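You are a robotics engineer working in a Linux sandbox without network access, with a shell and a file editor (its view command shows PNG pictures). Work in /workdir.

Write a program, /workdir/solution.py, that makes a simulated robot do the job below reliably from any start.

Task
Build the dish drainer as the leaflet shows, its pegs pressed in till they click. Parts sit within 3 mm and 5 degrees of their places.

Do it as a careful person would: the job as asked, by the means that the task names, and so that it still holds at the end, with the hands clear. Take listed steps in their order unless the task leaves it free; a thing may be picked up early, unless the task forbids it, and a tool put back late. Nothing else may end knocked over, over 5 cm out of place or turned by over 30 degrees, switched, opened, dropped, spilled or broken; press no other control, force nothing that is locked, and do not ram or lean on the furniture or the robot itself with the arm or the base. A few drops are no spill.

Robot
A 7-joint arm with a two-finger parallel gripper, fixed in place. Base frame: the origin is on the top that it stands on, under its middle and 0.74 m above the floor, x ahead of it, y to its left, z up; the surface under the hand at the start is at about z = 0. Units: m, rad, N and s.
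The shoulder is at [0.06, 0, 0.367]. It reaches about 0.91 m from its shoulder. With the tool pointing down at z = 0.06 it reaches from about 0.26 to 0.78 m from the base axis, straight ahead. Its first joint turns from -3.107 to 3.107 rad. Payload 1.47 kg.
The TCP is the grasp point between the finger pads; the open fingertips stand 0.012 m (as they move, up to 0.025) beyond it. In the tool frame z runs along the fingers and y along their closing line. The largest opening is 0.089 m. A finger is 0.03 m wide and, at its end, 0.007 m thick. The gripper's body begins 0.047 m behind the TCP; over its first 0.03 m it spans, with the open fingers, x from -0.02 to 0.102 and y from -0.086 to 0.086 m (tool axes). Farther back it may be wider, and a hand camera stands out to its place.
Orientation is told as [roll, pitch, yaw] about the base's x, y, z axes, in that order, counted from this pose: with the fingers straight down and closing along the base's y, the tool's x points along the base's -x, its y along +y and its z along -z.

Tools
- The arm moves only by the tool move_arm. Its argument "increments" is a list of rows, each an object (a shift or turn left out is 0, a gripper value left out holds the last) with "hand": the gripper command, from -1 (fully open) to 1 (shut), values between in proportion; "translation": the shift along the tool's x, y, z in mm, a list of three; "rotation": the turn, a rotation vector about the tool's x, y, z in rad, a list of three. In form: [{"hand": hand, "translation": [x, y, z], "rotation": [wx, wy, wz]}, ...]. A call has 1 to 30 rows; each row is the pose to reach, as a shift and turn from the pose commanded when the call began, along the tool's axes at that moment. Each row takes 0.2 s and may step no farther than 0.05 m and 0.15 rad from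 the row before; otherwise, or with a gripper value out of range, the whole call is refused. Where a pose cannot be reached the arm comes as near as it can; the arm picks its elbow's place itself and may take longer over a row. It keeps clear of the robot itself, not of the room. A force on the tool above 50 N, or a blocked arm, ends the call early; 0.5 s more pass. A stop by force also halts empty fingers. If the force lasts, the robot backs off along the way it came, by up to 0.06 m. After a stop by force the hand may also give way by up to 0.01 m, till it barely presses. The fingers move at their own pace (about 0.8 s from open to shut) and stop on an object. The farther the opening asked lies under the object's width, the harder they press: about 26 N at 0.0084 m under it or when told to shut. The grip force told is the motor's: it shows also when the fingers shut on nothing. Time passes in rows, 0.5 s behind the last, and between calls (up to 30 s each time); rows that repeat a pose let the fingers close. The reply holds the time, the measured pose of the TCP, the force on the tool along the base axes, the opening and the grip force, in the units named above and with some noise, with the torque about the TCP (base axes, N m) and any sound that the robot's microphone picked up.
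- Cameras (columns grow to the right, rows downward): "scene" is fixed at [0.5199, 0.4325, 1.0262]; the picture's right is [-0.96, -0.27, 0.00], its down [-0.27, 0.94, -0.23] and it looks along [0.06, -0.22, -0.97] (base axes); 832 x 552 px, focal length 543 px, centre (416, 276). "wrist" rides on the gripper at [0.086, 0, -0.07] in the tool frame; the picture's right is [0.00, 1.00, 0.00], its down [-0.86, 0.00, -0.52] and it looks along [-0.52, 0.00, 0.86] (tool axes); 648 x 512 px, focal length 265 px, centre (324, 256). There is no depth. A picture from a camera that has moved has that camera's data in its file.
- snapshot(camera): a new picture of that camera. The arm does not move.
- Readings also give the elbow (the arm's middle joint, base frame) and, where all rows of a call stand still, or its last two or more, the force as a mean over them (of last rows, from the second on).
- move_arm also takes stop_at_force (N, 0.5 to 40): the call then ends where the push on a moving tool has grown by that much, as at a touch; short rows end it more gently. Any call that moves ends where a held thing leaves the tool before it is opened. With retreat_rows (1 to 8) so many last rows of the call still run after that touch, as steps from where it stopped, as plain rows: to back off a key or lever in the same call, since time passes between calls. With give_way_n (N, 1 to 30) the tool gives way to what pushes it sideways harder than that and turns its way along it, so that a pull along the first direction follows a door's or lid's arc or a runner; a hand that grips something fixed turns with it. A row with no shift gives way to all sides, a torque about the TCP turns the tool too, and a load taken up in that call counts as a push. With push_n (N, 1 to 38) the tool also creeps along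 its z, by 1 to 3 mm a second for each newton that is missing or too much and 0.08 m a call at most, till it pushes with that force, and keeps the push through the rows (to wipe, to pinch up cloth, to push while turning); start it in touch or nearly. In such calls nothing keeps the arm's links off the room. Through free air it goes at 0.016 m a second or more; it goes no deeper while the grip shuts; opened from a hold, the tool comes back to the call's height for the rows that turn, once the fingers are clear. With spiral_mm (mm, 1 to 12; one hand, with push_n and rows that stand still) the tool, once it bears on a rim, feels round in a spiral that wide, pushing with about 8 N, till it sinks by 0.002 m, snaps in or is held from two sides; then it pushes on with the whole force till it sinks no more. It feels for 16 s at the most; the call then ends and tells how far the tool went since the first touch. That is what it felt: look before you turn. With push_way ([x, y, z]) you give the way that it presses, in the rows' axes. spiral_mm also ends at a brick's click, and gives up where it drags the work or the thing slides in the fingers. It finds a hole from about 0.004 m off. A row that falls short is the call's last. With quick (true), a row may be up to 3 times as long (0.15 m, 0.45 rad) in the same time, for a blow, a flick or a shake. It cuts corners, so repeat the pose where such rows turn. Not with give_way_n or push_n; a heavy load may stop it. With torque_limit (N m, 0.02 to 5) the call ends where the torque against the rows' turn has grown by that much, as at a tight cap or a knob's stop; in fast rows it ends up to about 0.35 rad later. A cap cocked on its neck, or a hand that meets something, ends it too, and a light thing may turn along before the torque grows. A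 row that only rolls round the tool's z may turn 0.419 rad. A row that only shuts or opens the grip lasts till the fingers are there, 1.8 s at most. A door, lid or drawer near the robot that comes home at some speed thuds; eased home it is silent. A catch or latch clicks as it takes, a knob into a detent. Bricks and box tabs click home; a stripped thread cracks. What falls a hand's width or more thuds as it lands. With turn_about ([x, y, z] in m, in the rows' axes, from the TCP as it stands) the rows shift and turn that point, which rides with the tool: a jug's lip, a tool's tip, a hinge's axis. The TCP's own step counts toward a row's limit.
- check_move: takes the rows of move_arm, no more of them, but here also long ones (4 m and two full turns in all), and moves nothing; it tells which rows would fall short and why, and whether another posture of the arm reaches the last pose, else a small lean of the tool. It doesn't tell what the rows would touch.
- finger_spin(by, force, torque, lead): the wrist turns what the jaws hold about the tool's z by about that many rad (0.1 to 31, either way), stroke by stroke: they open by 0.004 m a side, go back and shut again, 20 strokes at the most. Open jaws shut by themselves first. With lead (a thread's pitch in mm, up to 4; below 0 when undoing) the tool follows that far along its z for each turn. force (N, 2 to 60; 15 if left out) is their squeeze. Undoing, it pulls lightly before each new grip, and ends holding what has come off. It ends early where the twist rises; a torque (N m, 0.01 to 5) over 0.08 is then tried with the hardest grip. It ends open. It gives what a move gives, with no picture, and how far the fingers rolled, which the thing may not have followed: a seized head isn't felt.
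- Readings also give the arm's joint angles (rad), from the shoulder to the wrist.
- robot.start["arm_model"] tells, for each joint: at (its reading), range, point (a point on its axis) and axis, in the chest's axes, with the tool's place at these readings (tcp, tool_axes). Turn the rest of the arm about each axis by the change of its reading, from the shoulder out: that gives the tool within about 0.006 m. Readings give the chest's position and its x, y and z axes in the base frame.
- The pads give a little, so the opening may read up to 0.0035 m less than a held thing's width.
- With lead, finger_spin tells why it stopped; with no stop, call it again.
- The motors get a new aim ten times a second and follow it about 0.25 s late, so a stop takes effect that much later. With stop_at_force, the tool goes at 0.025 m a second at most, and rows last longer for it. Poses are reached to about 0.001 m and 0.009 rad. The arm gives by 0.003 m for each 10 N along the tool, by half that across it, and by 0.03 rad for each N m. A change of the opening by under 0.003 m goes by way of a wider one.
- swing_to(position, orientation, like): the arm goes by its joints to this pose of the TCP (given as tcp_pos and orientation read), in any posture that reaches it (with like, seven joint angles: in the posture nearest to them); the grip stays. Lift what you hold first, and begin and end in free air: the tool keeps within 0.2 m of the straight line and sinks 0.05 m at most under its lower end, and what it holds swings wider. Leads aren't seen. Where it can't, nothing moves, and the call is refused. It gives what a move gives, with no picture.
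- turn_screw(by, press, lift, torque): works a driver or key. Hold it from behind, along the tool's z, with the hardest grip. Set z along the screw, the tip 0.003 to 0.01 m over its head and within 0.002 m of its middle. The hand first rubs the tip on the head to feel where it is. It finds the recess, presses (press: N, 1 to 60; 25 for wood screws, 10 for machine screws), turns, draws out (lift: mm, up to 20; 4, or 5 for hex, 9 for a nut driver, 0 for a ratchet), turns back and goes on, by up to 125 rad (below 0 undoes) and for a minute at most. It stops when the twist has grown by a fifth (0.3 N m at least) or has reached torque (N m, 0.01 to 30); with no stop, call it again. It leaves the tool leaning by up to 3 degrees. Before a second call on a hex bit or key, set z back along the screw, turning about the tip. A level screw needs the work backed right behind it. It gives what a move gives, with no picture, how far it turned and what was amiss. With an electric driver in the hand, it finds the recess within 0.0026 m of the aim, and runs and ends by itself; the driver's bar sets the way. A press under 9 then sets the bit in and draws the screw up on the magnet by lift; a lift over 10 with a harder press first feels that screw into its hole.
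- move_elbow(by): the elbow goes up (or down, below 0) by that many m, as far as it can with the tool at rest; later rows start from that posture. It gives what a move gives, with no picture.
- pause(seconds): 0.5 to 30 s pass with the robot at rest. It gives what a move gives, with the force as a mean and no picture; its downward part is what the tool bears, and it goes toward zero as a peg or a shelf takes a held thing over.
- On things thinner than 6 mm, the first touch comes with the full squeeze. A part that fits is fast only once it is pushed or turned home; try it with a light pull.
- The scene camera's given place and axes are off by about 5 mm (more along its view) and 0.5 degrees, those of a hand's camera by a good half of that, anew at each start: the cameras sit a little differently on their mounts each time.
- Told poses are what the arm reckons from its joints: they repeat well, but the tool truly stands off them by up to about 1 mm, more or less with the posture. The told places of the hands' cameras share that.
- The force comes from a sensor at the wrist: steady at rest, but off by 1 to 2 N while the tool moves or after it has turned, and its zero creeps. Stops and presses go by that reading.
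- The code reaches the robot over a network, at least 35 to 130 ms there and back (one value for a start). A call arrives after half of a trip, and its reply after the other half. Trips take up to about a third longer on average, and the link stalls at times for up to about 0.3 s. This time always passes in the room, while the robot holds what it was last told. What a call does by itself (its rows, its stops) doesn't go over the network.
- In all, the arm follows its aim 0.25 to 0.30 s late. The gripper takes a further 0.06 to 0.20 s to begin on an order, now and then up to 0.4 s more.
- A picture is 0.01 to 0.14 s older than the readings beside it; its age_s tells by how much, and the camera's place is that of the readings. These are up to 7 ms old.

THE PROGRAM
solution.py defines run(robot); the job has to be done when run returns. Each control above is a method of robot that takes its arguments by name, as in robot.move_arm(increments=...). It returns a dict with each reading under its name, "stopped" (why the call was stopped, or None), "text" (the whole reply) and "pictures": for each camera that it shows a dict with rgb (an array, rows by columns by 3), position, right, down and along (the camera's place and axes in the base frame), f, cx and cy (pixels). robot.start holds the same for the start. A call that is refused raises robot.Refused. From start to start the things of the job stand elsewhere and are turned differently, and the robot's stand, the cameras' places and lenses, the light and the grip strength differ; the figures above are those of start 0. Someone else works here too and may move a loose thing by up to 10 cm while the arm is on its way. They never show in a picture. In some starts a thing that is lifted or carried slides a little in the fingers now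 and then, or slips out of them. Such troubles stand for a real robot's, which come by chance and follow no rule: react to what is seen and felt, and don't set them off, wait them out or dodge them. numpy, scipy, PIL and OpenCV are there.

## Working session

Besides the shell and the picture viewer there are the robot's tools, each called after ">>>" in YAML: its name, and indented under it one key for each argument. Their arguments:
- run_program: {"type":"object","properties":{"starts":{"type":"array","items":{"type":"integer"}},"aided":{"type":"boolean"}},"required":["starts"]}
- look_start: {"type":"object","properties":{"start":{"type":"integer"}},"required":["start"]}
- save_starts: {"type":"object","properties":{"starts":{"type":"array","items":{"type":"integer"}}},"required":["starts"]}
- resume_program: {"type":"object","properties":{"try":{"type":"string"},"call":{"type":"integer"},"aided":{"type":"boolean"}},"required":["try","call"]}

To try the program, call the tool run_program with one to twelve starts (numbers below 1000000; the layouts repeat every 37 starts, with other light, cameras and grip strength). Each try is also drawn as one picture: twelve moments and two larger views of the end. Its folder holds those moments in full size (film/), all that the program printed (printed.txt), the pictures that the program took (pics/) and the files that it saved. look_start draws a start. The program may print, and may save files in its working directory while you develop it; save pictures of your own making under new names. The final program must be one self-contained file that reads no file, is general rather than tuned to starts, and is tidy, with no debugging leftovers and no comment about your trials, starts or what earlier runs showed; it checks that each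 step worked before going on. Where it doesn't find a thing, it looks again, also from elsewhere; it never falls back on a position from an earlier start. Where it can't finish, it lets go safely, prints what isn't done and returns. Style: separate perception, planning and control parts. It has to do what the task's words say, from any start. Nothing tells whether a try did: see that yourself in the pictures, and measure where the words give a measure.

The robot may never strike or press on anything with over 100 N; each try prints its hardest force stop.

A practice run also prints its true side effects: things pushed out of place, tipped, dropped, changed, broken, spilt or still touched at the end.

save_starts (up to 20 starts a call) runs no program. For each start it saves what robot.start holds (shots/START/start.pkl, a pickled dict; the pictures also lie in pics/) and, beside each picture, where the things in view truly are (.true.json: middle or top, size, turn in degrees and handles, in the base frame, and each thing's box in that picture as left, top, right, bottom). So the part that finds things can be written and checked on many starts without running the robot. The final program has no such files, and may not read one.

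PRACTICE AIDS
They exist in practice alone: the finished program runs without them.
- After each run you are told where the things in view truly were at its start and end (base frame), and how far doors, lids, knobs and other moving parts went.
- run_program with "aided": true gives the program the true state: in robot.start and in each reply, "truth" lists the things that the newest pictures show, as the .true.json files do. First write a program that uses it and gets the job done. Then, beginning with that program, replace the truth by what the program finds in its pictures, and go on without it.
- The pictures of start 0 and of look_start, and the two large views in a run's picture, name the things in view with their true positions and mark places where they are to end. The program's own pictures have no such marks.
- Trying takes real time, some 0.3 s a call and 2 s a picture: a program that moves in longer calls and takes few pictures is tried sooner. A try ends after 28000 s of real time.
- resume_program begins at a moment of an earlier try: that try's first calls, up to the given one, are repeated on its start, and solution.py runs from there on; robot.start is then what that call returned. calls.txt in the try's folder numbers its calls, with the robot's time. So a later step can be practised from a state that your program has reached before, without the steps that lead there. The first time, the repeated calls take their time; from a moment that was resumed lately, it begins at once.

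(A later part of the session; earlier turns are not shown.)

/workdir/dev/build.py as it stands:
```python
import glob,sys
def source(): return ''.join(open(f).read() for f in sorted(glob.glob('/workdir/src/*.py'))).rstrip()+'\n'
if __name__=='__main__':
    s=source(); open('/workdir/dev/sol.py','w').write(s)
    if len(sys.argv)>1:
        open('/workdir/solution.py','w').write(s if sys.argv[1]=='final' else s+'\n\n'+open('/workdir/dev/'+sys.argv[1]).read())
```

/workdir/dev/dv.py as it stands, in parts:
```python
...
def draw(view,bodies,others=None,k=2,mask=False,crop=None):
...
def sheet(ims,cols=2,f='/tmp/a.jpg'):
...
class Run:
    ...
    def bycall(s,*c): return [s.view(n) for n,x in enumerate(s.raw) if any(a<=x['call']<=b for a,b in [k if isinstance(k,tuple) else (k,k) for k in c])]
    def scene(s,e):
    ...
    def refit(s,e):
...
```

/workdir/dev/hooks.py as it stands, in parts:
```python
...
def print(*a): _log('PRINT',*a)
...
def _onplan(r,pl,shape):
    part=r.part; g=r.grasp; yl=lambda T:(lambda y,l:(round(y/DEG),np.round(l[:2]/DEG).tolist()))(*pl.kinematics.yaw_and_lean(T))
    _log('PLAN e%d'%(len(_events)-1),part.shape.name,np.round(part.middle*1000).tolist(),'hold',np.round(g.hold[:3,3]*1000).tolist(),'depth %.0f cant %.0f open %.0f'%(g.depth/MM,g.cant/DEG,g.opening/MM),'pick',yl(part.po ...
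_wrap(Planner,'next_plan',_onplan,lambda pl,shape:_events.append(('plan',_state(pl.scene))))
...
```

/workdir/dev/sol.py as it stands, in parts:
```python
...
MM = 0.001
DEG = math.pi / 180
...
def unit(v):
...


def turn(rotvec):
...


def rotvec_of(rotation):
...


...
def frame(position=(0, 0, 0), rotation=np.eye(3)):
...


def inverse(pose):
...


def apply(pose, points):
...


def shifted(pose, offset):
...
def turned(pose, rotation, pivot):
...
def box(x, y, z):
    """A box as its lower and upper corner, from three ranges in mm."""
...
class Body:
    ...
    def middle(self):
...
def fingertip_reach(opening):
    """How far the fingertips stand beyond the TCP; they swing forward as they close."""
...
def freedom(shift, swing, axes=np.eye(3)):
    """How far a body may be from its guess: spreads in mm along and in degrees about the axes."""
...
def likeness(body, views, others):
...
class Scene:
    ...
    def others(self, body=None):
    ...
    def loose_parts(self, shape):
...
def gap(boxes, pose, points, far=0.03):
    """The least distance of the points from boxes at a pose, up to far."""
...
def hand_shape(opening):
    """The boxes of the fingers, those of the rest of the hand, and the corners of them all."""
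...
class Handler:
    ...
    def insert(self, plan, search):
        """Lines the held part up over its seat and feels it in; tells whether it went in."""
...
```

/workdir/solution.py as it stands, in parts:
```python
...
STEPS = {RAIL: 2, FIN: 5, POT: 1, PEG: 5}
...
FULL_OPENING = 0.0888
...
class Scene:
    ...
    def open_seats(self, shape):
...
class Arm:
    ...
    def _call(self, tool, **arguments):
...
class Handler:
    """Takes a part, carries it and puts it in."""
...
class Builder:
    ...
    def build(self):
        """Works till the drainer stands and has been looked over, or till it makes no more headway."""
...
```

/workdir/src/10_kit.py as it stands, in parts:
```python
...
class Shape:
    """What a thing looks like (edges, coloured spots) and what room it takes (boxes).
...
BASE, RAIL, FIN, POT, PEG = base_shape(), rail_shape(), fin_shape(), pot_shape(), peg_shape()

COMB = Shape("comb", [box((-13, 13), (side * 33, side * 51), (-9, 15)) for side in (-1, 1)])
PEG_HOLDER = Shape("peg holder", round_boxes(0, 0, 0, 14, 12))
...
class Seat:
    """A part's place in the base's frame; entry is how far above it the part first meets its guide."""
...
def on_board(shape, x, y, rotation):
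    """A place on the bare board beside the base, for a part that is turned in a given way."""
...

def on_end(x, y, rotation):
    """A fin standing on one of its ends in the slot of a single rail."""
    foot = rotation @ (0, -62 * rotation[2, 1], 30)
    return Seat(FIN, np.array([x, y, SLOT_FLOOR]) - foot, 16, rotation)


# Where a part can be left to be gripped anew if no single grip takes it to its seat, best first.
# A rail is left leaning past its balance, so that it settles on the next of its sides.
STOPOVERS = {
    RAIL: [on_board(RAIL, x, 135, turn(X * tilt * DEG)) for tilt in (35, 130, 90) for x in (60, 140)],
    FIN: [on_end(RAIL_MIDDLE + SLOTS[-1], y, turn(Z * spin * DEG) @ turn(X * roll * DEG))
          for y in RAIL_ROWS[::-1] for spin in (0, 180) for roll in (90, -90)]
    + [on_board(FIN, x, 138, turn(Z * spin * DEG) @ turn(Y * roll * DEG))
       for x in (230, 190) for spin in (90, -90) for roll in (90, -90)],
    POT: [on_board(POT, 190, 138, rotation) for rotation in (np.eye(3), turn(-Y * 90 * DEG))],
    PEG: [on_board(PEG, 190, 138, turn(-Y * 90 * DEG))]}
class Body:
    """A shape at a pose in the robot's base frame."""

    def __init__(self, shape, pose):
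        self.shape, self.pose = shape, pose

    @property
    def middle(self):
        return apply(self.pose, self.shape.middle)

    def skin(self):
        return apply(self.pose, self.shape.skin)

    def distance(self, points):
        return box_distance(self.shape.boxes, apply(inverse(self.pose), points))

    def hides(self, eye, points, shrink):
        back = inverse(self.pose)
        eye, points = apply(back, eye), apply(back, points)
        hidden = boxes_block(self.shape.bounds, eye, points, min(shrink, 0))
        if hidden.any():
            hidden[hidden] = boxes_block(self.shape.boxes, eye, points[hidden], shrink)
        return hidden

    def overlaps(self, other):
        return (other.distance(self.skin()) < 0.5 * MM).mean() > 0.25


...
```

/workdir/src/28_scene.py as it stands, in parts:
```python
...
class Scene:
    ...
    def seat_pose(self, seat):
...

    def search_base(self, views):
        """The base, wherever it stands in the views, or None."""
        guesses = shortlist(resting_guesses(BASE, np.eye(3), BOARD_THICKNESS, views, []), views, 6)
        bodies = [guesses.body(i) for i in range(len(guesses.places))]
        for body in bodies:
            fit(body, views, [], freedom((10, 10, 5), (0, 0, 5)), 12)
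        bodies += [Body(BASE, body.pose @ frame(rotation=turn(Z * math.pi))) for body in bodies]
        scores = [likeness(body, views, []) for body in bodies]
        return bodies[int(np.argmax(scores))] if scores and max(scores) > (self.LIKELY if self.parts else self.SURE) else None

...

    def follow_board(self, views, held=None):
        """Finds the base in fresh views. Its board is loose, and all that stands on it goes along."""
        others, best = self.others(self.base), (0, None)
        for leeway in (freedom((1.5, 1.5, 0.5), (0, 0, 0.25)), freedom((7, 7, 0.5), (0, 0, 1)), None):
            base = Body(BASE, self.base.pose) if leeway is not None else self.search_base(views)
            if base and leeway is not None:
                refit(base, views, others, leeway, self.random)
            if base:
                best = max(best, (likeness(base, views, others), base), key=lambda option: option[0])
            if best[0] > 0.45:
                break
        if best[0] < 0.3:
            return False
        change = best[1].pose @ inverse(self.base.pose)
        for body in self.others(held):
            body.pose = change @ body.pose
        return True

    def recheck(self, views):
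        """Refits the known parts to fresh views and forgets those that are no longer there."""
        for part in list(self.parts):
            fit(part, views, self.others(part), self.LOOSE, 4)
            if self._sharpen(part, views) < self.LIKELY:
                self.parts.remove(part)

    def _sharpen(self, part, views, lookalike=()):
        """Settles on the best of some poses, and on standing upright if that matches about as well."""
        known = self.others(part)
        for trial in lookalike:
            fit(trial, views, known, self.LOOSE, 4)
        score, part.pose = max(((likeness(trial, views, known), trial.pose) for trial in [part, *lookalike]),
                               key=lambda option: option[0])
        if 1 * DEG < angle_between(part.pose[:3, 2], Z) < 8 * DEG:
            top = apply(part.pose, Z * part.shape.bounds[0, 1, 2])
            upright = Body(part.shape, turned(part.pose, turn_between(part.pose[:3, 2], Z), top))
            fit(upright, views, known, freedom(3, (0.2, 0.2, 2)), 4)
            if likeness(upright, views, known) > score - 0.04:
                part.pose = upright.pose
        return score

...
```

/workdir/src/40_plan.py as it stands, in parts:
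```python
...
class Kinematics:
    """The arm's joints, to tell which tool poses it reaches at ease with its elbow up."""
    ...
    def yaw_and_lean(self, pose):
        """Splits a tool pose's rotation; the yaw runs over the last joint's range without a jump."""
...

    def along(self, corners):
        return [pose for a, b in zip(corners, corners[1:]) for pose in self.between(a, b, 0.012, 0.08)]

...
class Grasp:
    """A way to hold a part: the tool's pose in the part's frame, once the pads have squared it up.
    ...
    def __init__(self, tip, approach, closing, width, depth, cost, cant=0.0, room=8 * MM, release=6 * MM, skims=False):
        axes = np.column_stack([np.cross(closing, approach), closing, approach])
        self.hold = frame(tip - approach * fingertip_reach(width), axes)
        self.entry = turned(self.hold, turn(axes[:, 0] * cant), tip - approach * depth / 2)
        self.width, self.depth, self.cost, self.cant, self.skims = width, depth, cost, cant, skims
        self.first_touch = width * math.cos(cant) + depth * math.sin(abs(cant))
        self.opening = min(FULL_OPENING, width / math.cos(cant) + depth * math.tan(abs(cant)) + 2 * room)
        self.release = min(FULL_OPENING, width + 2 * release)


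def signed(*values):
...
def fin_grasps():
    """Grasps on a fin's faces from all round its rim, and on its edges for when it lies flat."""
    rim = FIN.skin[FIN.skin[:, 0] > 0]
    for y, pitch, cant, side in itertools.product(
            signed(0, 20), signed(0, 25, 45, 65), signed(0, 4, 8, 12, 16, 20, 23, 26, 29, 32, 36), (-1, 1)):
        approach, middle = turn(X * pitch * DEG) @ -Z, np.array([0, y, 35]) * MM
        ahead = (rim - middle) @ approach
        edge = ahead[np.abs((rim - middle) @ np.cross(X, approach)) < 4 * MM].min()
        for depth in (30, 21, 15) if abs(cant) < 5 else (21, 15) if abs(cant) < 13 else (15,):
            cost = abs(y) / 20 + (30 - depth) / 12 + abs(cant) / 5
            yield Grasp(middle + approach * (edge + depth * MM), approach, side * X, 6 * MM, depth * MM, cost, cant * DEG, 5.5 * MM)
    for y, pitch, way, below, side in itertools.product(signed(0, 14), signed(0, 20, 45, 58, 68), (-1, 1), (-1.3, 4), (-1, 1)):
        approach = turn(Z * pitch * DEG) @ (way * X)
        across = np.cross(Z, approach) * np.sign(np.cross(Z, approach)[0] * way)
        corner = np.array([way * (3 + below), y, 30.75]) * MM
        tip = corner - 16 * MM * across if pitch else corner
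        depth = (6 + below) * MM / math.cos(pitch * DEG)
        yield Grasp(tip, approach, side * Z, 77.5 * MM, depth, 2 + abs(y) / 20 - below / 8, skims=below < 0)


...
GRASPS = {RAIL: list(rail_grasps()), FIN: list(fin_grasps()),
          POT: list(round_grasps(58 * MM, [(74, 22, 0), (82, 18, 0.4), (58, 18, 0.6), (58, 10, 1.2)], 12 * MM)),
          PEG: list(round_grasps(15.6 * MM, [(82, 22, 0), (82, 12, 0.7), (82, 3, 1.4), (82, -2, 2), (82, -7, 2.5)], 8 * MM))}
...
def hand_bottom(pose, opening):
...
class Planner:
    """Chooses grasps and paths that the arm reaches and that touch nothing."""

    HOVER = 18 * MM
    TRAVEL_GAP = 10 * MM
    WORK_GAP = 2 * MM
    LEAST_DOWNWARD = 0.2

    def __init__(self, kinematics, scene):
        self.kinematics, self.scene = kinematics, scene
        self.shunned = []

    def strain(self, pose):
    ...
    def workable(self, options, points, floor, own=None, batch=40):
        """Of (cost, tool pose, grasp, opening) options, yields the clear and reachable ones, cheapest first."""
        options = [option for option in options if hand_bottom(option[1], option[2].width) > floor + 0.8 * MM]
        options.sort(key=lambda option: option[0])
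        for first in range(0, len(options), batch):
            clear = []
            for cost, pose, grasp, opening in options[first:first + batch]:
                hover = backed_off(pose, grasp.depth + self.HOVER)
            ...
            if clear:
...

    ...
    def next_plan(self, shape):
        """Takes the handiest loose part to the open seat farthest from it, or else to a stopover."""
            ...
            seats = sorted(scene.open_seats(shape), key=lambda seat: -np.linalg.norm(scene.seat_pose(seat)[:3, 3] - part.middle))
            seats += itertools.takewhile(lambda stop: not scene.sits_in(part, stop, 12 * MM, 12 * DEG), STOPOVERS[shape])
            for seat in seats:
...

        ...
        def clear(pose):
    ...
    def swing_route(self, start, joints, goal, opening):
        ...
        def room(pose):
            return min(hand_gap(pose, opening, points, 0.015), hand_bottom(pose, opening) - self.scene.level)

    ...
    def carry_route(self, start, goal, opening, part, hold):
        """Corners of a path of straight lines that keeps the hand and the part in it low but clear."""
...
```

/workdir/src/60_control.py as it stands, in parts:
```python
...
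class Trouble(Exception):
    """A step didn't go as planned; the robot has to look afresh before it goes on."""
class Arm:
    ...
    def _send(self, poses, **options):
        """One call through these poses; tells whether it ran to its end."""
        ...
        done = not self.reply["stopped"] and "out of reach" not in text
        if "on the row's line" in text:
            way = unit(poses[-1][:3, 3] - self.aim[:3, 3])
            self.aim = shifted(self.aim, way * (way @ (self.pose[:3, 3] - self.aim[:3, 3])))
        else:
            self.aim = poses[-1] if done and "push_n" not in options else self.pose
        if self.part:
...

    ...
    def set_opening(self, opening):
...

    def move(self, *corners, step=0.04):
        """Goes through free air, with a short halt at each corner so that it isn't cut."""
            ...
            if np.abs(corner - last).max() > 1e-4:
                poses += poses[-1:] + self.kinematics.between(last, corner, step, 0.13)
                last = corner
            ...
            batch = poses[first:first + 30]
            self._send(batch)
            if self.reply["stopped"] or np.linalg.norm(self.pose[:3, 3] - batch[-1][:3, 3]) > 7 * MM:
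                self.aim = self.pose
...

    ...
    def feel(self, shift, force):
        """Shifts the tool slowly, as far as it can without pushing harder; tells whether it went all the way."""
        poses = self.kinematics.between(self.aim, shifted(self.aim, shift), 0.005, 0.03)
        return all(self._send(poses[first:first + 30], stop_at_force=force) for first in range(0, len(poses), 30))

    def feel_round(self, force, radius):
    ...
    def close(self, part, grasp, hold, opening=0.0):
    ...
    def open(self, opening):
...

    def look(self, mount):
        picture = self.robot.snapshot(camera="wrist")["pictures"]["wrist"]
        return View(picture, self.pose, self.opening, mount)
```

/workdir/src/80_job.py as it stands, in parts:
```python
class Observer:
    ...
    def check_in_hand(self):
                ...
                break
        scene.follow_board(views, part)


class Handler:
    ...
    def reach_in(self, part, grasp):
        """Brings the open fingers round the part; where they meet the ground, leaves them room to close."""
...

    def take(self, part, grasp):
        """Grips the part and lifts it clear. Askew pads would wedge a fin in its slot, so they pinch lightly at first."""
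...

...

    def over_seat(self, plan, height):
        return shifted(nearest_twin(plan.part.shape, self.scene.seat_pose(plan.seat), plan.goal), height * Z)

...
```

View /tmp/a.jpg

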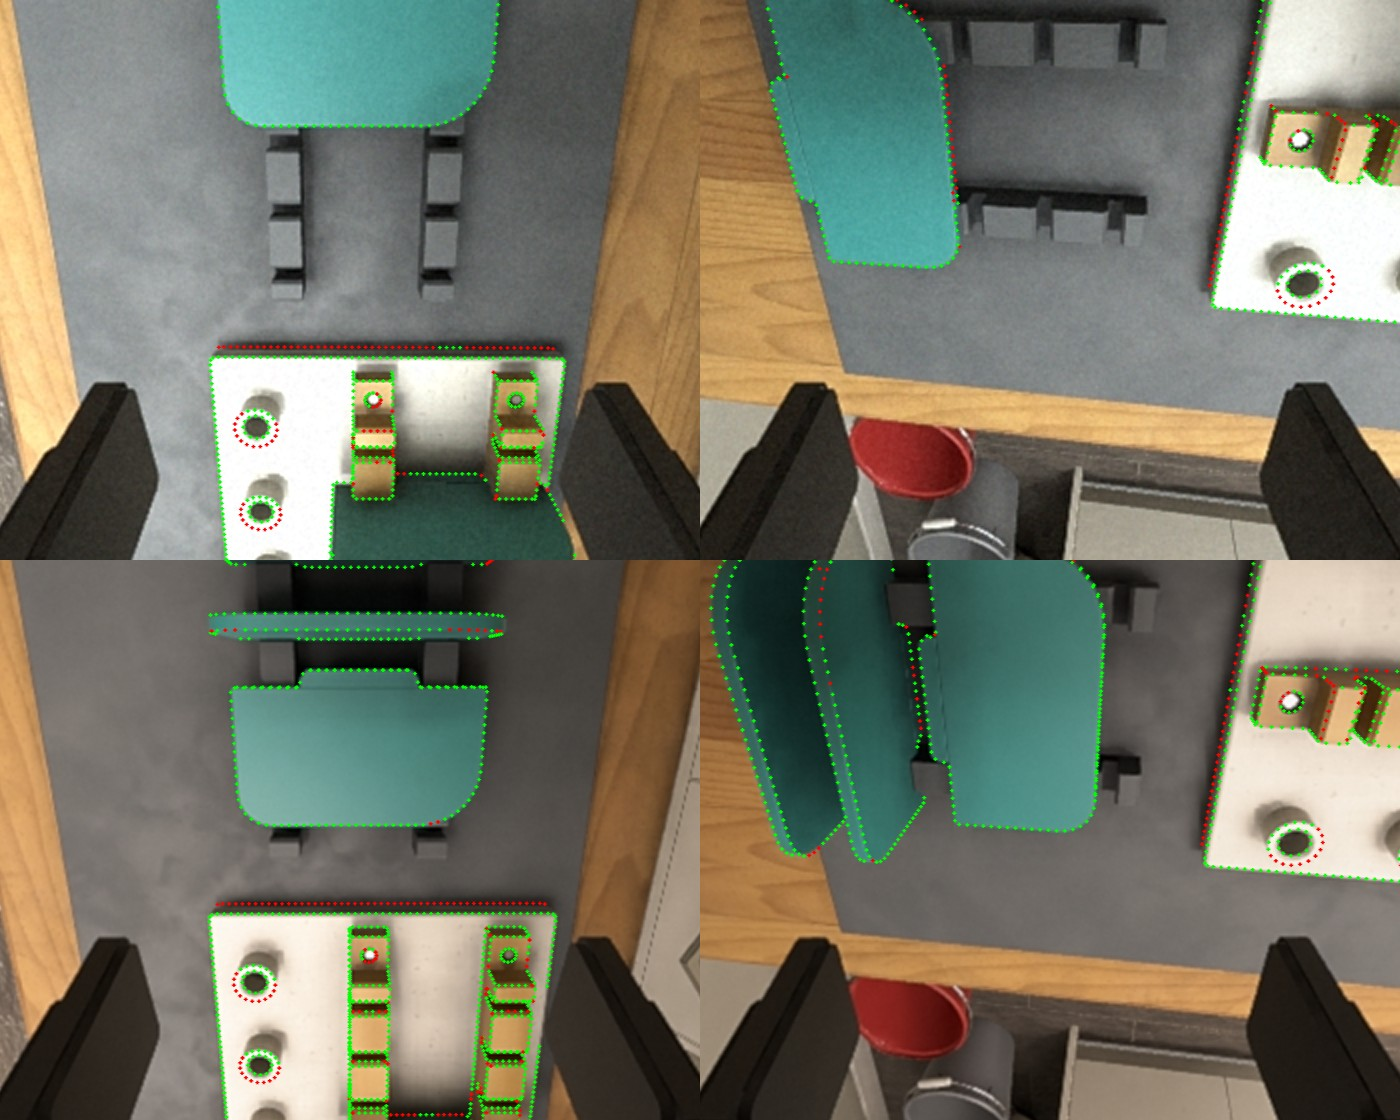

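```bash
cd /workdir/runs; sed -n '196,203p' 011_start47/calls.txt | cut -c1-300; ls 011_start47 011_start47/film; cat > /tmp/t1.py <<'E'
import sys; sys.path.insert(0,'/workdir/dev')
from dv import *
R=Run('011_start47'); sc=R.scene(55)
ims=[draw(v,[],k=1) for v in R.bycall(192,198,208)]
sheet(ims,3)
for t in R.bycall(198)[0].truth: print(t['name'],t['centre'],t['tilt'])
for b in sc.others(): print(b.shape.name,np.round(b.middle,3))
E
../dev/py /tmp/t1.py
```

```text
196 307.3 s move_arm
197 313.7 s move_arm
198 313.8 s snapshot
199 315.9 s move_arm
200 316.7 s move_arm
201 318.4 s move_arm
202 319.2 s move_arm
203 320.1 s move_arm
011_start47:
calls.txt
dump.pkl
film
film.png
log.txt
pics
printed.txt
solution.py

011_start47/film:
00_0s.png
01_23s.png
02_64s.png
03_95s.png
04_119s.png
05_151s.png
06_191s.png
07_239s.png
08_303s.png
09_395s.png
10_490s.png
11_601s.png
slotted rail [0.567, -0.049, 0.037] 0
slotted rail [0.566, 0.032, 0.037] 0
plate fin [0.635, -0.007, 0.066] 0
plate fin [0.601, -0.008, 0.066] 0
plate fin [0.566, -0.008, 0.066] 0
plate fin [0.533, -0.008, 0.066] 0
plate fin [0.499, -0.008, 0.066] 0
cutlery pot [0.364, -0.007, 0.075] 13
cup peg [0.418, 0.173, 0.054] 11
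cup peg [0.36, 0.172, 0.054] 11
cup peg [0.302, 0.172, 0.054] 11
cup peg [0.244, 0.171, 0.054] 11
cup peg [0.186, 0.17, 0.054] 12
drainer base [0.526, 0.023, 0.024] 0
grey work board [0.526, 0.058, 0.016] 0
dish drainer leaflet [0.611, -0.279, 0.133] 0
base [0.487 0.026 0.022]
peg [0.151 0.178 0.049]
pot [0.164 0.003 0.056]
fin [ 0.459 -0.005  0.066]
fin [ 0.527 -0.005  0.066]
fin [ 0.493 -0.005  0.066]
fin [ 0.561 -0.006  0.065]
rail [ 0.527 -0.046  0.036]
rail [0.527 0.034 0.037]
peg [0.207 0.178 0.054]
peg [0.265 0.177 0.054]
peg [0.323 0.177 0.053]
peg [0.381 0.177 0.053]
fin [ 0.595 -0.006  0.065]
peg holder [0.272 0.179 0.015]
peg holder [0.215 0.179 0.015]
peg holder [0.156 0.18  0.016]
peg holder [0.33  0.179 0.015]
peg holder [0.388 0.179 0.015]
comb [0.691 0.04  0.019]
comb [0.76  0.039 0.02 ]
comb [0.828 0.039 0.018]
comb [0.725 0.04  0.019]
comb [0.793 0.039 0.019]
```

View /tmp/a.jpg

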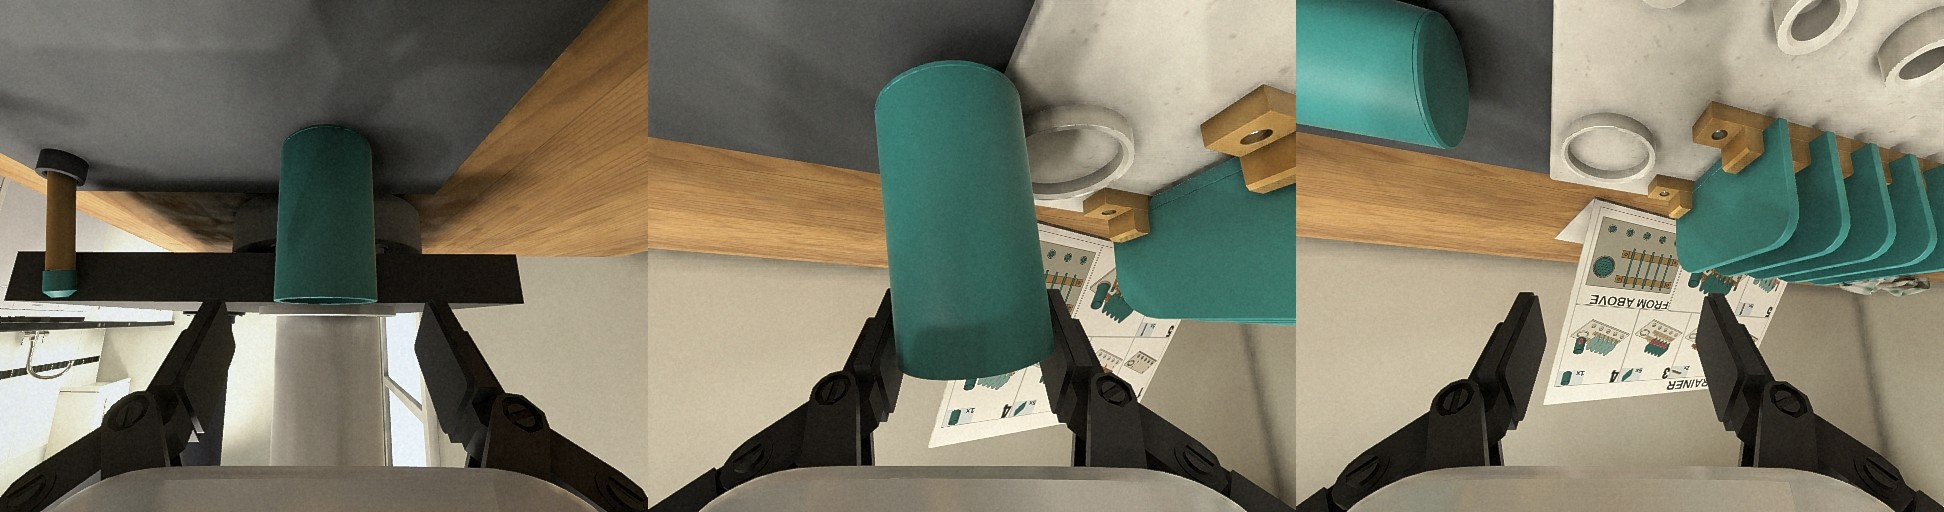

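```bash
cd /workdir; cp -r src /tmp/src_011; cat > /tmp/ed.py <<'E'
import sys
def sub(f,a,b,n=1):
    p='/workdir/src/'+f; s=open(p).read()
    assert s.count(a)>=1,(f,a[:60]); assert n!=1 or s.count(a)==1,(f,a[:60],s.count(a))
    open(p,'w').write(s.replace(a,b))
def between(f,a,b,new):
    p='/workdir/src/'+f; s=open(p).read(); i=s.index(a); j=s.index(b,i)
    open(p,'w').write(s[:i]+new+s[j:])
E
cat > /tmp/e1.py <<'E'
import sys; sys.path.insert(0,'/tmp')
from ed import *
# kit: stopovers
between('10_kit.py','def on_end(','# Where a part can be left','')
between('10_kit.py','    FIN: [on_end(','    POT: [on_board','''    FIN: [on_board(FIN, x, 145, turn(Z * spin * DEG) @ turn(Y * roll * DEG))
          for x in (200, 140) for spin in (90, -90) for roll in (90, -90)],
''')
sub('10_kit.py','''COMB = Shape("comb", [box((-13, 13), (side * 33, side * 51), (-9, 15)) for side in (-1, 1)])''','''COMB_HEIGHT = 15
COMB = Shape("comb", [box((-13, 13), (side * 33, side * 51), (-9, COMB_HEIGHT)) for side in (-1, 1)])''')
# scene
sub('28_scene.py','''        score, part.pose = max(((likeness(trial, views, known), trial.pose) for trial in [part, *lookalike]),
                               key=lambda option: option[0])''','''        score, part.pose = max(((likeness(trial, views, known), trial.pose) for trial in [part, *lookalike]),
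                               key=lambda option: option[0] + 0.06 * option[1][2, 2])''')
sub('28_scene.py','"""Settles on the best of some poses, and on standing upright if that matches about as well."""','"""Settles on the best of some poses, favouring those that stand upright."""')
between('28_scene.py','    def follow_board(','    def recheck(','''    def follow_board(self, views, held=None):
        """Finds the base in fresh views. Its board is loose, and all that stands on it goes along."""
        def refitted(pose, leeway):
            base, change = Body(BASE, pose), pose @ inverse(self.base.pose)
            others = [body if body is held else Body(body.shape, change @ body.pose) for body in self.others(self.base)]
            return refit(base, views, others, leeway, self.random), base.pose

        near, far = freedom((1.5, 1.5, 0.5), (0, 0, 0.25)), freedom((7, 7, 0.5), (0, 0, 1))
        options = [refitted(self.base.pose, near)]
        if options[0][0] < 0.45:
            starts = [shifted(self.base.pose, np.array([x, y, 0]) * MM) for x in (0, -22, 22, -44, 44) for y in (0, -22, 22)]
            starts += [base.pose for base in [self.search_base(views)] if base]
            options += [refitted(refitted(pose, far)[1], near) for pose in starts]
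        score, pose = max(options, key=lambda option: option[0] + 0.04 * (option is options[0]))
        if score < 0.3:
            return False
        change = pose @ inverse(self.base.pose)
        for body in self.others(held):
            body.pose = change @ body.pose
        return True

''')
sub('28_scene.py','''    def search_base(self, views):''','''    def stopovers(self, shape):
        """Where a part can be left to be gripped anew, best first. On top of the comb, a finger gets under a fin."""
        slots = [inverse(self.base.pose) @ holder.pose for holder in self.holders if holder.shape is COMB and shape is FIN]
        slots.sort(key=lambda slot: np.linalg.norm(slot[:2, 3]))
        return [on_comb(slot, tilt * DEG, face) for slot in slots[1:3][::-1] for tilt in (0, 9, 16) for face in (-1, 1)] + STOPOVERS[shape]

    def search_base(self, views):''')
sub('10_kit.py','''# Where a part can be left to be gripped anew if no single grip takes it to its seat, best first.
# A rail is left''','''def on_comb(slot, tilt, face):
    """A fin lying across a slot of the comb with its top edge towards the base, the other edge raised by tilt."""
    inward = slot[:3, 0] * -np.sign(slot[:3, 0] @ slot[:3, 3])
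    top = inward * math.cos(tilt) - Z * math.sin(tilt)
    normal = face * (Z * math.cos(tilt) + inward * math.sin(tilt))
    rotation = np.column_stack([normal, np.cross(top, normal), top])
    place = slot[:3, 3] - rotation @ FIN.middle * [1, 1, 0] + Z * (COMB_HEIGHT * MM - (FIN.skin @ rotation[2]).min())
    return Seat(FIN, place / MM, 0, rotation)


# Places on the board for a part that no single grip takes to its seat, best first.
# A rail is left''')
# plan
sub('40_plan.py','''        self.entry = turned(self.hold, turn(axes[:, 0] * cant), tip - approach * depth / 2)
''','''        self.entry = turned(self.hold, turn(axes[:, 0] * cant), tip - approach * depth) @ frame(Y * depth * math.tan(cant) / 2)
''')
sub('40_plan.py','signed(0, 4, 8, 12, 16, 20, 23, 26, 29, 32, 36), (-1, 1)):','signed(0, 4, 8, 12, 16, 20, 23, 26, 29, 32, 36, 42, 48, 54), (-1, 1)):')
sub('40_plan.py','            signed(0, 20), signed(0, 25, 45, 65),','            signed(0, 10, 20), signed(0, 25, 45, 65),')
sub('40_plan.py','signed(0, 20, 45, 58, 68), (-1, 1), (-1.3, 4)','signed(0, 15, 30), (-1, 1), (-1.3, 4)')
sub('40_plan.py','2 + abs(y) / 20 - below / 8','2 + abs(y) / 20 + abs(pitch) / 10 - below / 8')
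sub('40_plan.py','''        options = [option for option in options if hand_bottom(option[1], option[2].width) > floor + 0.8 * MM]''',
'''        options = [(cost, pose, grasp, opening) for cost, pose, grasp, opening in options
                   if min(hand_bottom(pose, grasp.width), hand_bottom(pose, opening)) > floor + 0.8 * MM]''')
sub('40_plan.py','12 * MM, 12 * DEG), STOPOVERS[shape])','12 * MM, 12 * DEG), scene.stopovers(shape))')
sub('40_plan.py','''    def along(self, corners):
        return [pose for a, b in zip(corners, corners[1:]) for pose in self.between(a, b, 0.012, 0.08)]''','''    def along(self, corners):
        return [pose for a, b in zip(corners, corners[1:]) for pose in self.between(a, b, 0.012, 0.08)]''')
sub('40_plan.py','    TRAVEL_GAP = 10 * MM','    TRAVEL_GAP = 14 * MM')
sub('40_plan.py','points, 0.015)','points, 0.02)',n=0)
# control
sub('60_control.py','''        if "on the row's line" in text:
            way = unit(poses[-1][:3, 3] - self.aim[:3, 3])
            self.aim = shifted(self.aim, way * (way @ (self.pose[:3, 3] - self.aim[:3, 3])))
''','''        if "on the row's line" in text:
            way = unit(poses[-1][:3, 3] - self.aim[:3, 3])
            self.aim = shifted(self.aim, way * (way @ (self.pose[:3, 3] - self.aim[:3, 3])))
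            self.aim = self.aim if self.lag < 2.5 * MM else self.pose
''')
sub('60_control.py','''    @property
    def opening(self):''','''    @property
    def lag(self):
        return np.linalg.norm(self.pose[:3, 3] - self.aim[:3, 3])

    @property
    def opening(self):''')
sub('60_control.py','''    def move(self, *corners, step=0.04):''','''    def move(self, *corners, step=0.04, swing=0.13):''')
sub('60_control.py','between(last, corner, step, 0.13)','between(last, corner, step, swing)')
sub('60_control.py','''            self._send(batch)
            if self.reply["stopped"] or''','''            if self._send(batch) and self.lag > 1.2 * MM:
                self._send(batch[-1:])
            if self.reply["stopped"] or''')
sub('60_control.py','''        return all(self._send(poses[first:first + 30], stop_at_force=force) for first in range(0, len(poses), 30))
''','''        done = all(self._send(poses[first:first + 30], stop_at_force=force) for first in range(0, len(poses), 30))
        return done and self.lag < 3 * MM

    def relax(self):
        """Stops pushing or pulling on whatever holds the tool back."""
        self._send([self.pose])
''')
sub('60_control.py','''    def look(self, mount):
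''','''    def look(self, mount):
        """A picture of the wrist camera, taken once the tool is at rest."""
        if self.lag > 1.2 * MM:
            self._send([self.aim])
''')
# job
sub('80_job.py','''        scene.follow_board(views, part)
''','''        self.follow_board(views, part)
''')
between('80_job.py','    def take(self','    def over_seat(','''    def tip_up(self, fin, grasp):
        """Raises the near edge of a lying fin on the lower finger, till the fin is square with the pads."""
        arm = self.arm
        far_edge = apply(fin.pose, FIN.middle + grasp.hold[:3, 2] * (FIN.skin @ grasp.hold[:3, 2] - FIN.middle @ grasp.hold[:3, 2]).max())
        squared = turned(fin.pose, arm.aim[:3, :3] @ (fin.pose @ grasp.hold)[:3, :3].T, far_edge)
        target = (squared @ grasp.hold)[:3, 3]
        if target[2] < arm.aim[2, 3] + 8 * MM:
            return False
        upward = arm.aim[:3, 1] * np.sign(arm.aim[2, 1])
        if not (arm.feel(7 * MM * upward, 6) and arm.feel(target - arm.aim[:3, 3], 6)):
            raise Trouble("the fin can't be tipped up")
        return True

    def take(self, part, grasp):
        """Grips the part and lifts it clear. Askew pads would wedge a fin in its slot, so they pinch lightly at first."""
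        arm, target = self.arm, part.pose @ grasp.entry
        self.origin = part.pose
        self.planner.shunned.append(target)
        self.reach_in(part, grasp)
        off = inverse(target) @ arm.pose
        hold = grasp.hold @ frame(off[:3, 3] * [1, 0, 1], turn(rotvec_of(off[:3, :3]) * Y))
        askew = part.shape is FIN and abs(grasp.cant) > 6 * DEG
        wedges = askew and part.pose[2, 2] > 0.99
        if askew and not wedges:
            self.tip_up(part, grasp)
        arm.close(part, grasp, hold, grasp.first_touch - 3.5 * MM if wedges else 0)
        eased = 9 * MM if wedges else 0
        loose = not wedges or arm.feel(eased * Z, 8)
        arm.set_opening(0 if loose else grasp.first_touch)
        if not (loose and arm.feel((self.LIFT - eased) * Z, 12)):
            arm.relax()
            arm.open(grasp.opening)
            raise Trouble(f"the {part.shape.name} is stuck")
        self.planner.shunned.pop()

    def carry(self, pose):
        """Takes the held part to a pose."""
        arm = self.arm
        tool = pose @ arm.hold
        arm.move(*self.planner.carry_route(arm.aim, tool, arm.opening, arm.part, arm.hold), tool, step=0.03, swing=0.09)

''')
sub('80_job.py','''        if target[2] < arm.aim[2, 3] + 8 * MM:
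            return False
        upward = arm.aim[:3, 1] * np.sign(arm.aim[2, 1])
        if not (arm.feel(7 * MM * upward, 6) and arm.feel(target - arm.aim[:3, 3], 6)):
            raise Trouble("the fin can't be tipped up")
        return True
''','''        upward = arm.aim[:3, 1] * np.sign(arm.aim[2, 1])
        if target[2] > arm.aim[2, 3] + 8 * MM and not (arm.feel(7 * MM * upward, 6) and arm.feel(target - arm.aim[:3, 3], 6)):
            raise Trouble("the fin can't be tipped up")
''')
sub('80_job.py','''        arm.set_opening(0 if loose else grasp.first_touch)
''','''        if loose:
            arm.set_opening(0)
''')
E
python3 /tmp/e1.py; sed -i "s/'STOPOVER %d'%STOPOVERS\[shape\].index(r.seat)/'STOPOVER %s'%_p(r.seat.pose)/" dev/hooks.py
cat > /tmp/t1.py <<'E'
import sys; sys.path.insert(0,'/workdir/dev')
from dv import *
for g in (GRASPS[FIN][0],):pass
for c in (-45,45,23):
    g=Grasp(np.array([0,0,.0545]),-Z,X,.006,.015,0,c*DEG,.0055); pts=np.array([[x,0,z] for x in (-.003,.003) for z in (.0695,.0695-.015/math.cos(c*DEG))])
    print(c,g.opening,apply(inverse(g.entry),pts).round(4).tolist(),fingertip_reach(g.opening))
for n in ('011_start42','011_start48'):
    R=Run(n); e=[i for i,x in enumerate(R.events) if x[0]=='find'][1]; sc=R.scene(e); K=Kinematics(R.start); P=Planner(K,sc)
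    t=time.time(); r=P.next_plan(FIN); g=r.grasp; yl=lambda T:(lambda y,l:(round(y/DEG),np.round(l[:2]/DEG).tolist()))(*K.yaw_and_lean(T))
    print(n,r.part.middle,g.hold[:3,3],g.depth,g.cant/DEG,g.opening,yl(r.part.pose@g.entry),yl(r.goal@g.hold),time.time()-t)
    for s in sc.stopovers(FIN)[:12:2]: print(Body(FIN,sc.seat_pose(s)).middle, sc.seat_pose(s)[:3,2], Body(FIN,sc.seat_pose(s)).skin()[:,2].min())
E
dev/py /tmp/t1.py
```

```text
-45 0.03448528137423856 [[0.0, 0.0054, 0.0076], [0.0, -0.0096, 0.0226], [0.0, 0.0096, 0.0118], [0.0, -0.0054, 0.0268]] 0.02437884583643759
45 0.03448528137423856 [[0.0, -0.0096, 0.0118], [0.0, 0.0054, 0.0268], [0.0, -0.0054, 0.0076], [0.0, 0.0096, 0.0226]] 0.02437884583643759
23 0.02388528450757585 [[0.0, -0.0059, 0.0108], [0.0, 0.0004, 0.0258], [0.0, -0.0004, 0.0085], [0.0, 0.0059, 0.0235]] 0.02492122409930629
011_start42 [0.8483 0.0497 0.0335] [0.     0.     0.0792] 0.015 48.0 0.036626047021625543 (270, [0.0, -43.0]) (270, [0.0, 0.0]) 0.21372175216674805
[0.8022 0.0459 0.0338] [-1.     -0.0019 -0.0058] 0.030528516532992232
[0.8022 0.0459 0.0398] [-0.9877 -0.0019 -0.1622] 0.03052851653299224
[0.8022 0.0459 0.0443] [-0.9612 -0.0018 -0.2813] 0.030528516532992246
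[0.7678 0.046  0.0335] [-1.     -0.0015  0.0008] 0.030483871987523985
[0.7678 0.046  0.0395] [-0.9877 -0.0015 -0.1557] 0.03048387198752399
[0.7678 0.046  0.044 ] [-0.9613 -0.0014 -0.2749] 0.030483871987523982
011_start48 [0.7784 0.0451 0.0348] [0.     0.0002 0.0784] 0.015 54.0 0.04185353850729208 (245, [-15.0, -33.0]) (270, [-25.0, 0.0]) 0.4445493221282959
[0.8021 0.0446 0.0334] [-1.      0.0006 -0.0049] 0.030160412699354613
[0.8021 0.0446 0.0394] [-0.9877  0.0006 -0.1613] 0.03016041269935462
[0.8021 0.0446 0.0439] [-0.9612  0.0006 -0.2804] 0.030160412699354624
[0.7675 0.0448 0.0334] [-1.      0.0003  0.0007] 0.030395832452402866
[0.7675 0.0448 0.0394] [-0.9877  0.0003 -0.1557] 0.03039583245240287
[0.7675 0.0448 0.0439] [-0.9613  0.0003 -0.2749] 0.03039583245240287
```

```bash
cd /workdir; cat > /tmp/t1.py <<'E'
import sys; sys.path.insert(0,'/workdir/dev')
from dv import *
R=Run('011_start48'); e=[i for i,x in enumerate(R.events) if x[0]=='find'][1]; sc=R.scene(e); K=Kinematics(R.start); P=Planner(K,sc)
part=min(sc.loose_parts(FIN),key=lambda p:p.middle[0])
for g in GRASPS[FIN]:
    T=part.pose@g.entry
    if abs(g.cant)>30*DEG and abs(g.hold[1,2])<0.01 and T[2,2]<-0.3 and T[1,0]*0+np.dot(T[:3,0],Y)>0 and abs(g.hold[1,3])<0.011:
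        out=[]
        for b in sc.others(part):
            f,body,_=hand_shape(g.opening)
            for nm,bs in (('f',f),('h',body)):
                for i,bx in enumerate(bs):
                    d=gap(bx[None],T,b.skin(),0.02)
                    if d<0.004: out.append((b.shape.name,nm,i,round(d*1000,1)))
        print(round(g.cant/DEG),g.hold[1,3].round(3),round(hand_bottom(T,g.opening)-sc.level,4),out)
E
dev/py /tmp/t1.py
```

```text
32 -0.01 0.0 [('base', 'f', 3, np.float64(-4.5)), ('base', 'f', 4, np.float64(-8.9)), ('base', 'h', 0, np.float64(-7.4)), ('base', 'h', 1, np.float64(0.9)), ('fin', 'h', 5, np.float64(1.4)), ('rail', 'f', 3, np.float64(-3.5)), ('rail', 'f', 4, np.float64(-7.6)), ('rail', 'h', 0, np.float64(-8.9)), ('rail', 'h', 1, np.float64(-15.3))]
36 -0.01 0.0041 [('base', 'f', 3, np.float64(-1.7)), ('base', 'f', 4, np.float64(-8.9)), ('base', 'h', 0, np.float64(-4.8)), ('rail', 'f', 3, np.float64(-4.1)), ('rail', 'f', 4, np.float64(-7.6)), ('rail', 'h', 0, np.float64(-6.0)), ('rail', 'h', 1, np.float64(-10.4))]
42 -0.01 0.0038 [('base', 'f', 3, np.float64(3.1)), ('base', 'f', 4, np.float64(-8.9)), ('base', 'h', 0, np.float64(0.5)), ('rail', 'f', 3, np.float64(-2.2)), ('rail', 'f', 4, np.float64(-7.6)), ('rail', 'h', 0, np.float64(0.4)), ('rail', 'h', 1, np.float64(-3.0))]
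48 -0.01 0.0039 [('base', 'f', 4, np.float64(-4.3)), ('rail', 'f', 3, np.float64(2.4)), ('rail', 'f', 4, np.float64(-3.2))]
54 -0.01 0.0044 [('base', 'f', 4, np.float64(1.8)), ('rail', 'f', 4, np.float64(1.6))]
32 0.0 0.0 [('base', 'f', 3, np.float64(-4.5)), ('base', 'f', 4, np.float64(-7.1)), ('base', 'h', 0, np.float64(-7.4)), ('base', 'h', 1, np.float64(0.9)), ('fin', 'h', 5, np.float64(1.4)), ('rail', 'f', 3, np.float64(-3.6)), ('rail', 'f', 4, np.float64(-8.8)), ('rail', 'h', 0, np.float64(-8.9)), ('rail', 'h', 1, np.float64(-15.3))]
36 0.0 0.0041 [('base', 'f', 3, np.float64(-1.7)), ('base', 'f', 4, np.float64(-7.1)), ('base', 'h', 0, np.float64(-4.8)), ('rail', 'f', 3, np.float64(-4.1)), ('rail', 'f', 4, np.float64(-8.8)), ('rail', 'h', 0, np.float64(-6.0)), ('rail', 'h', 1, np.float64(-10.4))]
42 0.0 0.0038 [('base', 'f', 3, np.float64(3.1)), ('base', 'f', 4, np.float64(-7.1)), ('base', 'h', 0, np.float64(0.5)), ('rail', 'f', 3, np.float64(-2.2)), ('rail', 'f', 4, np.float64(-8.8)), ('rail', 'h', 0, np.float64(0.4)), ('rail', 'h', 1, np.float64(-3.0))]
48 0.0 0.0039 [('base', 'f', 4, np.float64(-4.2)), ('rail', 'f', 3, np.float64(2.4)), ('rail', 'f', 4, np.float64(-3.2))]
54 0.0 0.0044 [('base', 'f', 4, np.float64(1.8)), ('rail', 'f', 4, np.float64(1.6))]
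32 0.01 0.0 [('base', 'f', 3, np.float64(-4.5)), ('base', 'f', 4, np.float64(-6.5)), ('base', 'h', 0, np.float64(-7.4)), ('base', 'h', 1, np.float64(-0.4)), ('fin', 'h', 5, np.float64(1.4)), ('rail', 'f', 3, np.float64(-3.6)), ('rail', 'f', 4, np.float64(-3.6)), ('rail', 'h', 0, np.float64(-8.9)), ('rail', 'h', 1, np.float64(-15.3))]
36 0.01 0.0041 [('base', 'f', 3, np.float64(-1.7)), ('base', 'f', 4, np.float64(-6.3)), ('base', 'h', 0, np.float64(-4.8)), ('base', 'h', 1, np.float64(0.1)), ('rail', 'f', 3, np.float64(-3.6)), ('rail', 'f', 4, np.float64(-3.6)), ('rail', 'h', 0, np.float64(-6.0)), ('rail', 'h', 1, np.float64(-10.4))]
42 0.01 0.0038 [('base', 'f', 3, np.float64(3.8)), ('base', 'f', 4, np.float64(-0.5)), ('base', 'h', 0, np.float64(0.5)), ('rail', 'f', 3, np.float64(-2.2)), ('rail', 'f', 4, np.float64(-3.6)), ('rail', 'h', 0, np.float64(0.4)), ('rail', 'h', 1, np.float64(-3.0))]
48 0.01 0.0039 [('base', 'f', 4, np.float64(2.9)), ('rail', 'f', 3, np.float64(2.4)), ('rail', 'f', 4, np.float64(-3.2))]
54 0.01 0.0044 [('base', 'f', 4, np.float64(3.4)), ('rail', 'f', 4, np.float64(1.6))]
```

```bash
cd /workdir; cat > /tmp/e1.py <<'E'
import sys; sys.path.insert(0,'/tmp')
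from ed import *
between('40_plan.py','''    for y, pitch, cant, side in itertools.product(
            signed(0, 10, 20)''','''        approach, middle = turn(X''','''    askew = [(pitch, cant) for pitch in signed(0, 25, 45, 65) for cant in signed(0, 4, 8, 12, 16, 20, 23, 26, 29, 32, 36)]
    askew += [(0, cant) for cant in signed(42, 48, 54, 58, 62)]
    for y, (pitch, cant), side in itertools.product(signed(0, 10, 20), askew, (-1, 1)):
''')
E
python3 /tmp/e1.py
cat > dev/inject.py <<'E'

# ---------------------------------------------------------------- injected drops (development only)
_INJ={'left':INJ_MAX,'rng':None,'taken':{}}
_take0=Handler.take
def _take(self,part,grasp):
    if _INJ['rng'] is None:
        r=_INJ['rng']=np.random.default_rng(int(self.arm.robot.start['pictures']['wrist']['rgb'].astype(np.int64).sum())+INJ_SEED)
        pool=[(n,k) for n,c in INJ_POOL for k in range(c)]
        _INJ['which']=[pool[i] for i in r.choice(len(pool),INJ_MAX,replace=False)]
    _take0(self,part,grasp)
    key=(part.shape.name,STEPS[part.shape]-len(self.scene.open_seats(part.shape)))
    _INJ['now']=key in _INJ['which']
    if _INJ['now']: _INJ['which'].remove(key)
Handler.take=_take
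_carry0=Handler.carry
def _carry(self,pose):
    if not _INJ.get('now'): return _carry0(self,pose)
    _INJ['now']=False; arm=self.arm; tool=pose@arm.hold; r=_INJ['rng']
    poses=[]; last=arm.aim
    for c in [*self.planner.carry_route(arm.aim,tool,arm.opening,arm.part,arm.hold),tool]:
        if np.abs(c-last).max()>1e-4: poses+=arm.kinematics.between(last,c,0.03,0.09); last=c
    i=0 if r.random()<INJ_EARLY else int(r.integers(len(poses)+1))
    poses=([arm.aim]*2+poses+poses[-1:]*2)[:i+2] if i==0 else (poses+poses[-1:]*2)[:i+1]
    if len(poses)>30: arm._send(poses[:-25]); poses=poses[-25:]
    back=inverse(arm.aim); wide=float(np.clip(1-2*(arm.opening+0.007)/FULL_OPENING,-1,1))
    rows=[{'hand':wide if k>=len(poses)-2 else arm.command,'translation':((back@p)[:3,3]/MM).tolist(),'rotation':rotvec_of((back@p)[:3,:3]).tolist()} for k,p in enumerate(poses)]
    name=arm.part.shape.name; part=arm.part; arm.part=None
    arm._call(arm.robot.move_arm,increments=rows+rows[-1:]*3 if len(rows)<27 else rows); arm.aim=poses[-1]; arm.command=arm.sent=wide
    part.pose=arm.pose@inverse(arm.hold)
    raise Trouble('INJECTED drop of %s at row %d %s'%(name,i,np.round(part.middle,3).tolist()))
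Handler.carry=_carry
E
cat > dev/mk.sh <<'E'
#!/bin/sh
# mk.sh MAX SEED EARLY POOL
cd /workdir/dev; (cat hooks.py; echo "INJ_MAX=$1; INJ_SEED=$2; INJ_EARLY=$3; INJ_POOL=$4"; cat inject.py) > hooks_inj.py; ./py build.py hooks_inj.py; ./py -c "import ast;ast.parse(open('/workdir/solution.py').read())"
E
chmod +x dev/mk.sh; dev/mk.sh 2 0 0.4 "[('fin',5)]"; dev/py /tmp/t1.py | tail -6
```

```text
36 0.01 0.0041 [('base', 'f', 3, np.float64(-1.7)), ('base', 'f', 4, np.float64(-6.3)), ('base', 'h', 0, np.float64(-4.8)), ('base', 'h', 1, np.float64(0.1)), ('rail', 'f', 3, np.float64(-3.6)), ('rail', 'f', 4, np.float64(-3.6)), ('rail', 'h', 0, np.float64(-6.0)), ('rail', 'h', 1, np.float64(-10.4))]
42 0.01 0.0038 [('base', 'f', 3, np.float64(3.8)), ('base', 'f', 4, np.float64(-0.5)), ('base', 'h', 0, np.float64(0.5)), ('rail', 'f', 3, np.float64(-2.2)), ('rail', 'f', 4, np.float64(-3.6)), ('rail', 'h', 0, np.float64(0.4)), ('rail', 'h', 1, np.float64(-3.0))]
48 0.01 0.0039 [('base', 'f', 4, np.float64(2.9)), ('rail', 'f', 3, np.float64(2.4)), ('rail', 'f', 4, np.float64(-3.2))]
54 0.01 0.0044 [('base', 'f', 4, np.float64(3.4)), ('rail', 'f', 4, np.float64(1.6))]
58 0.01 0.005 []
62 0.01 0.006 []
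```

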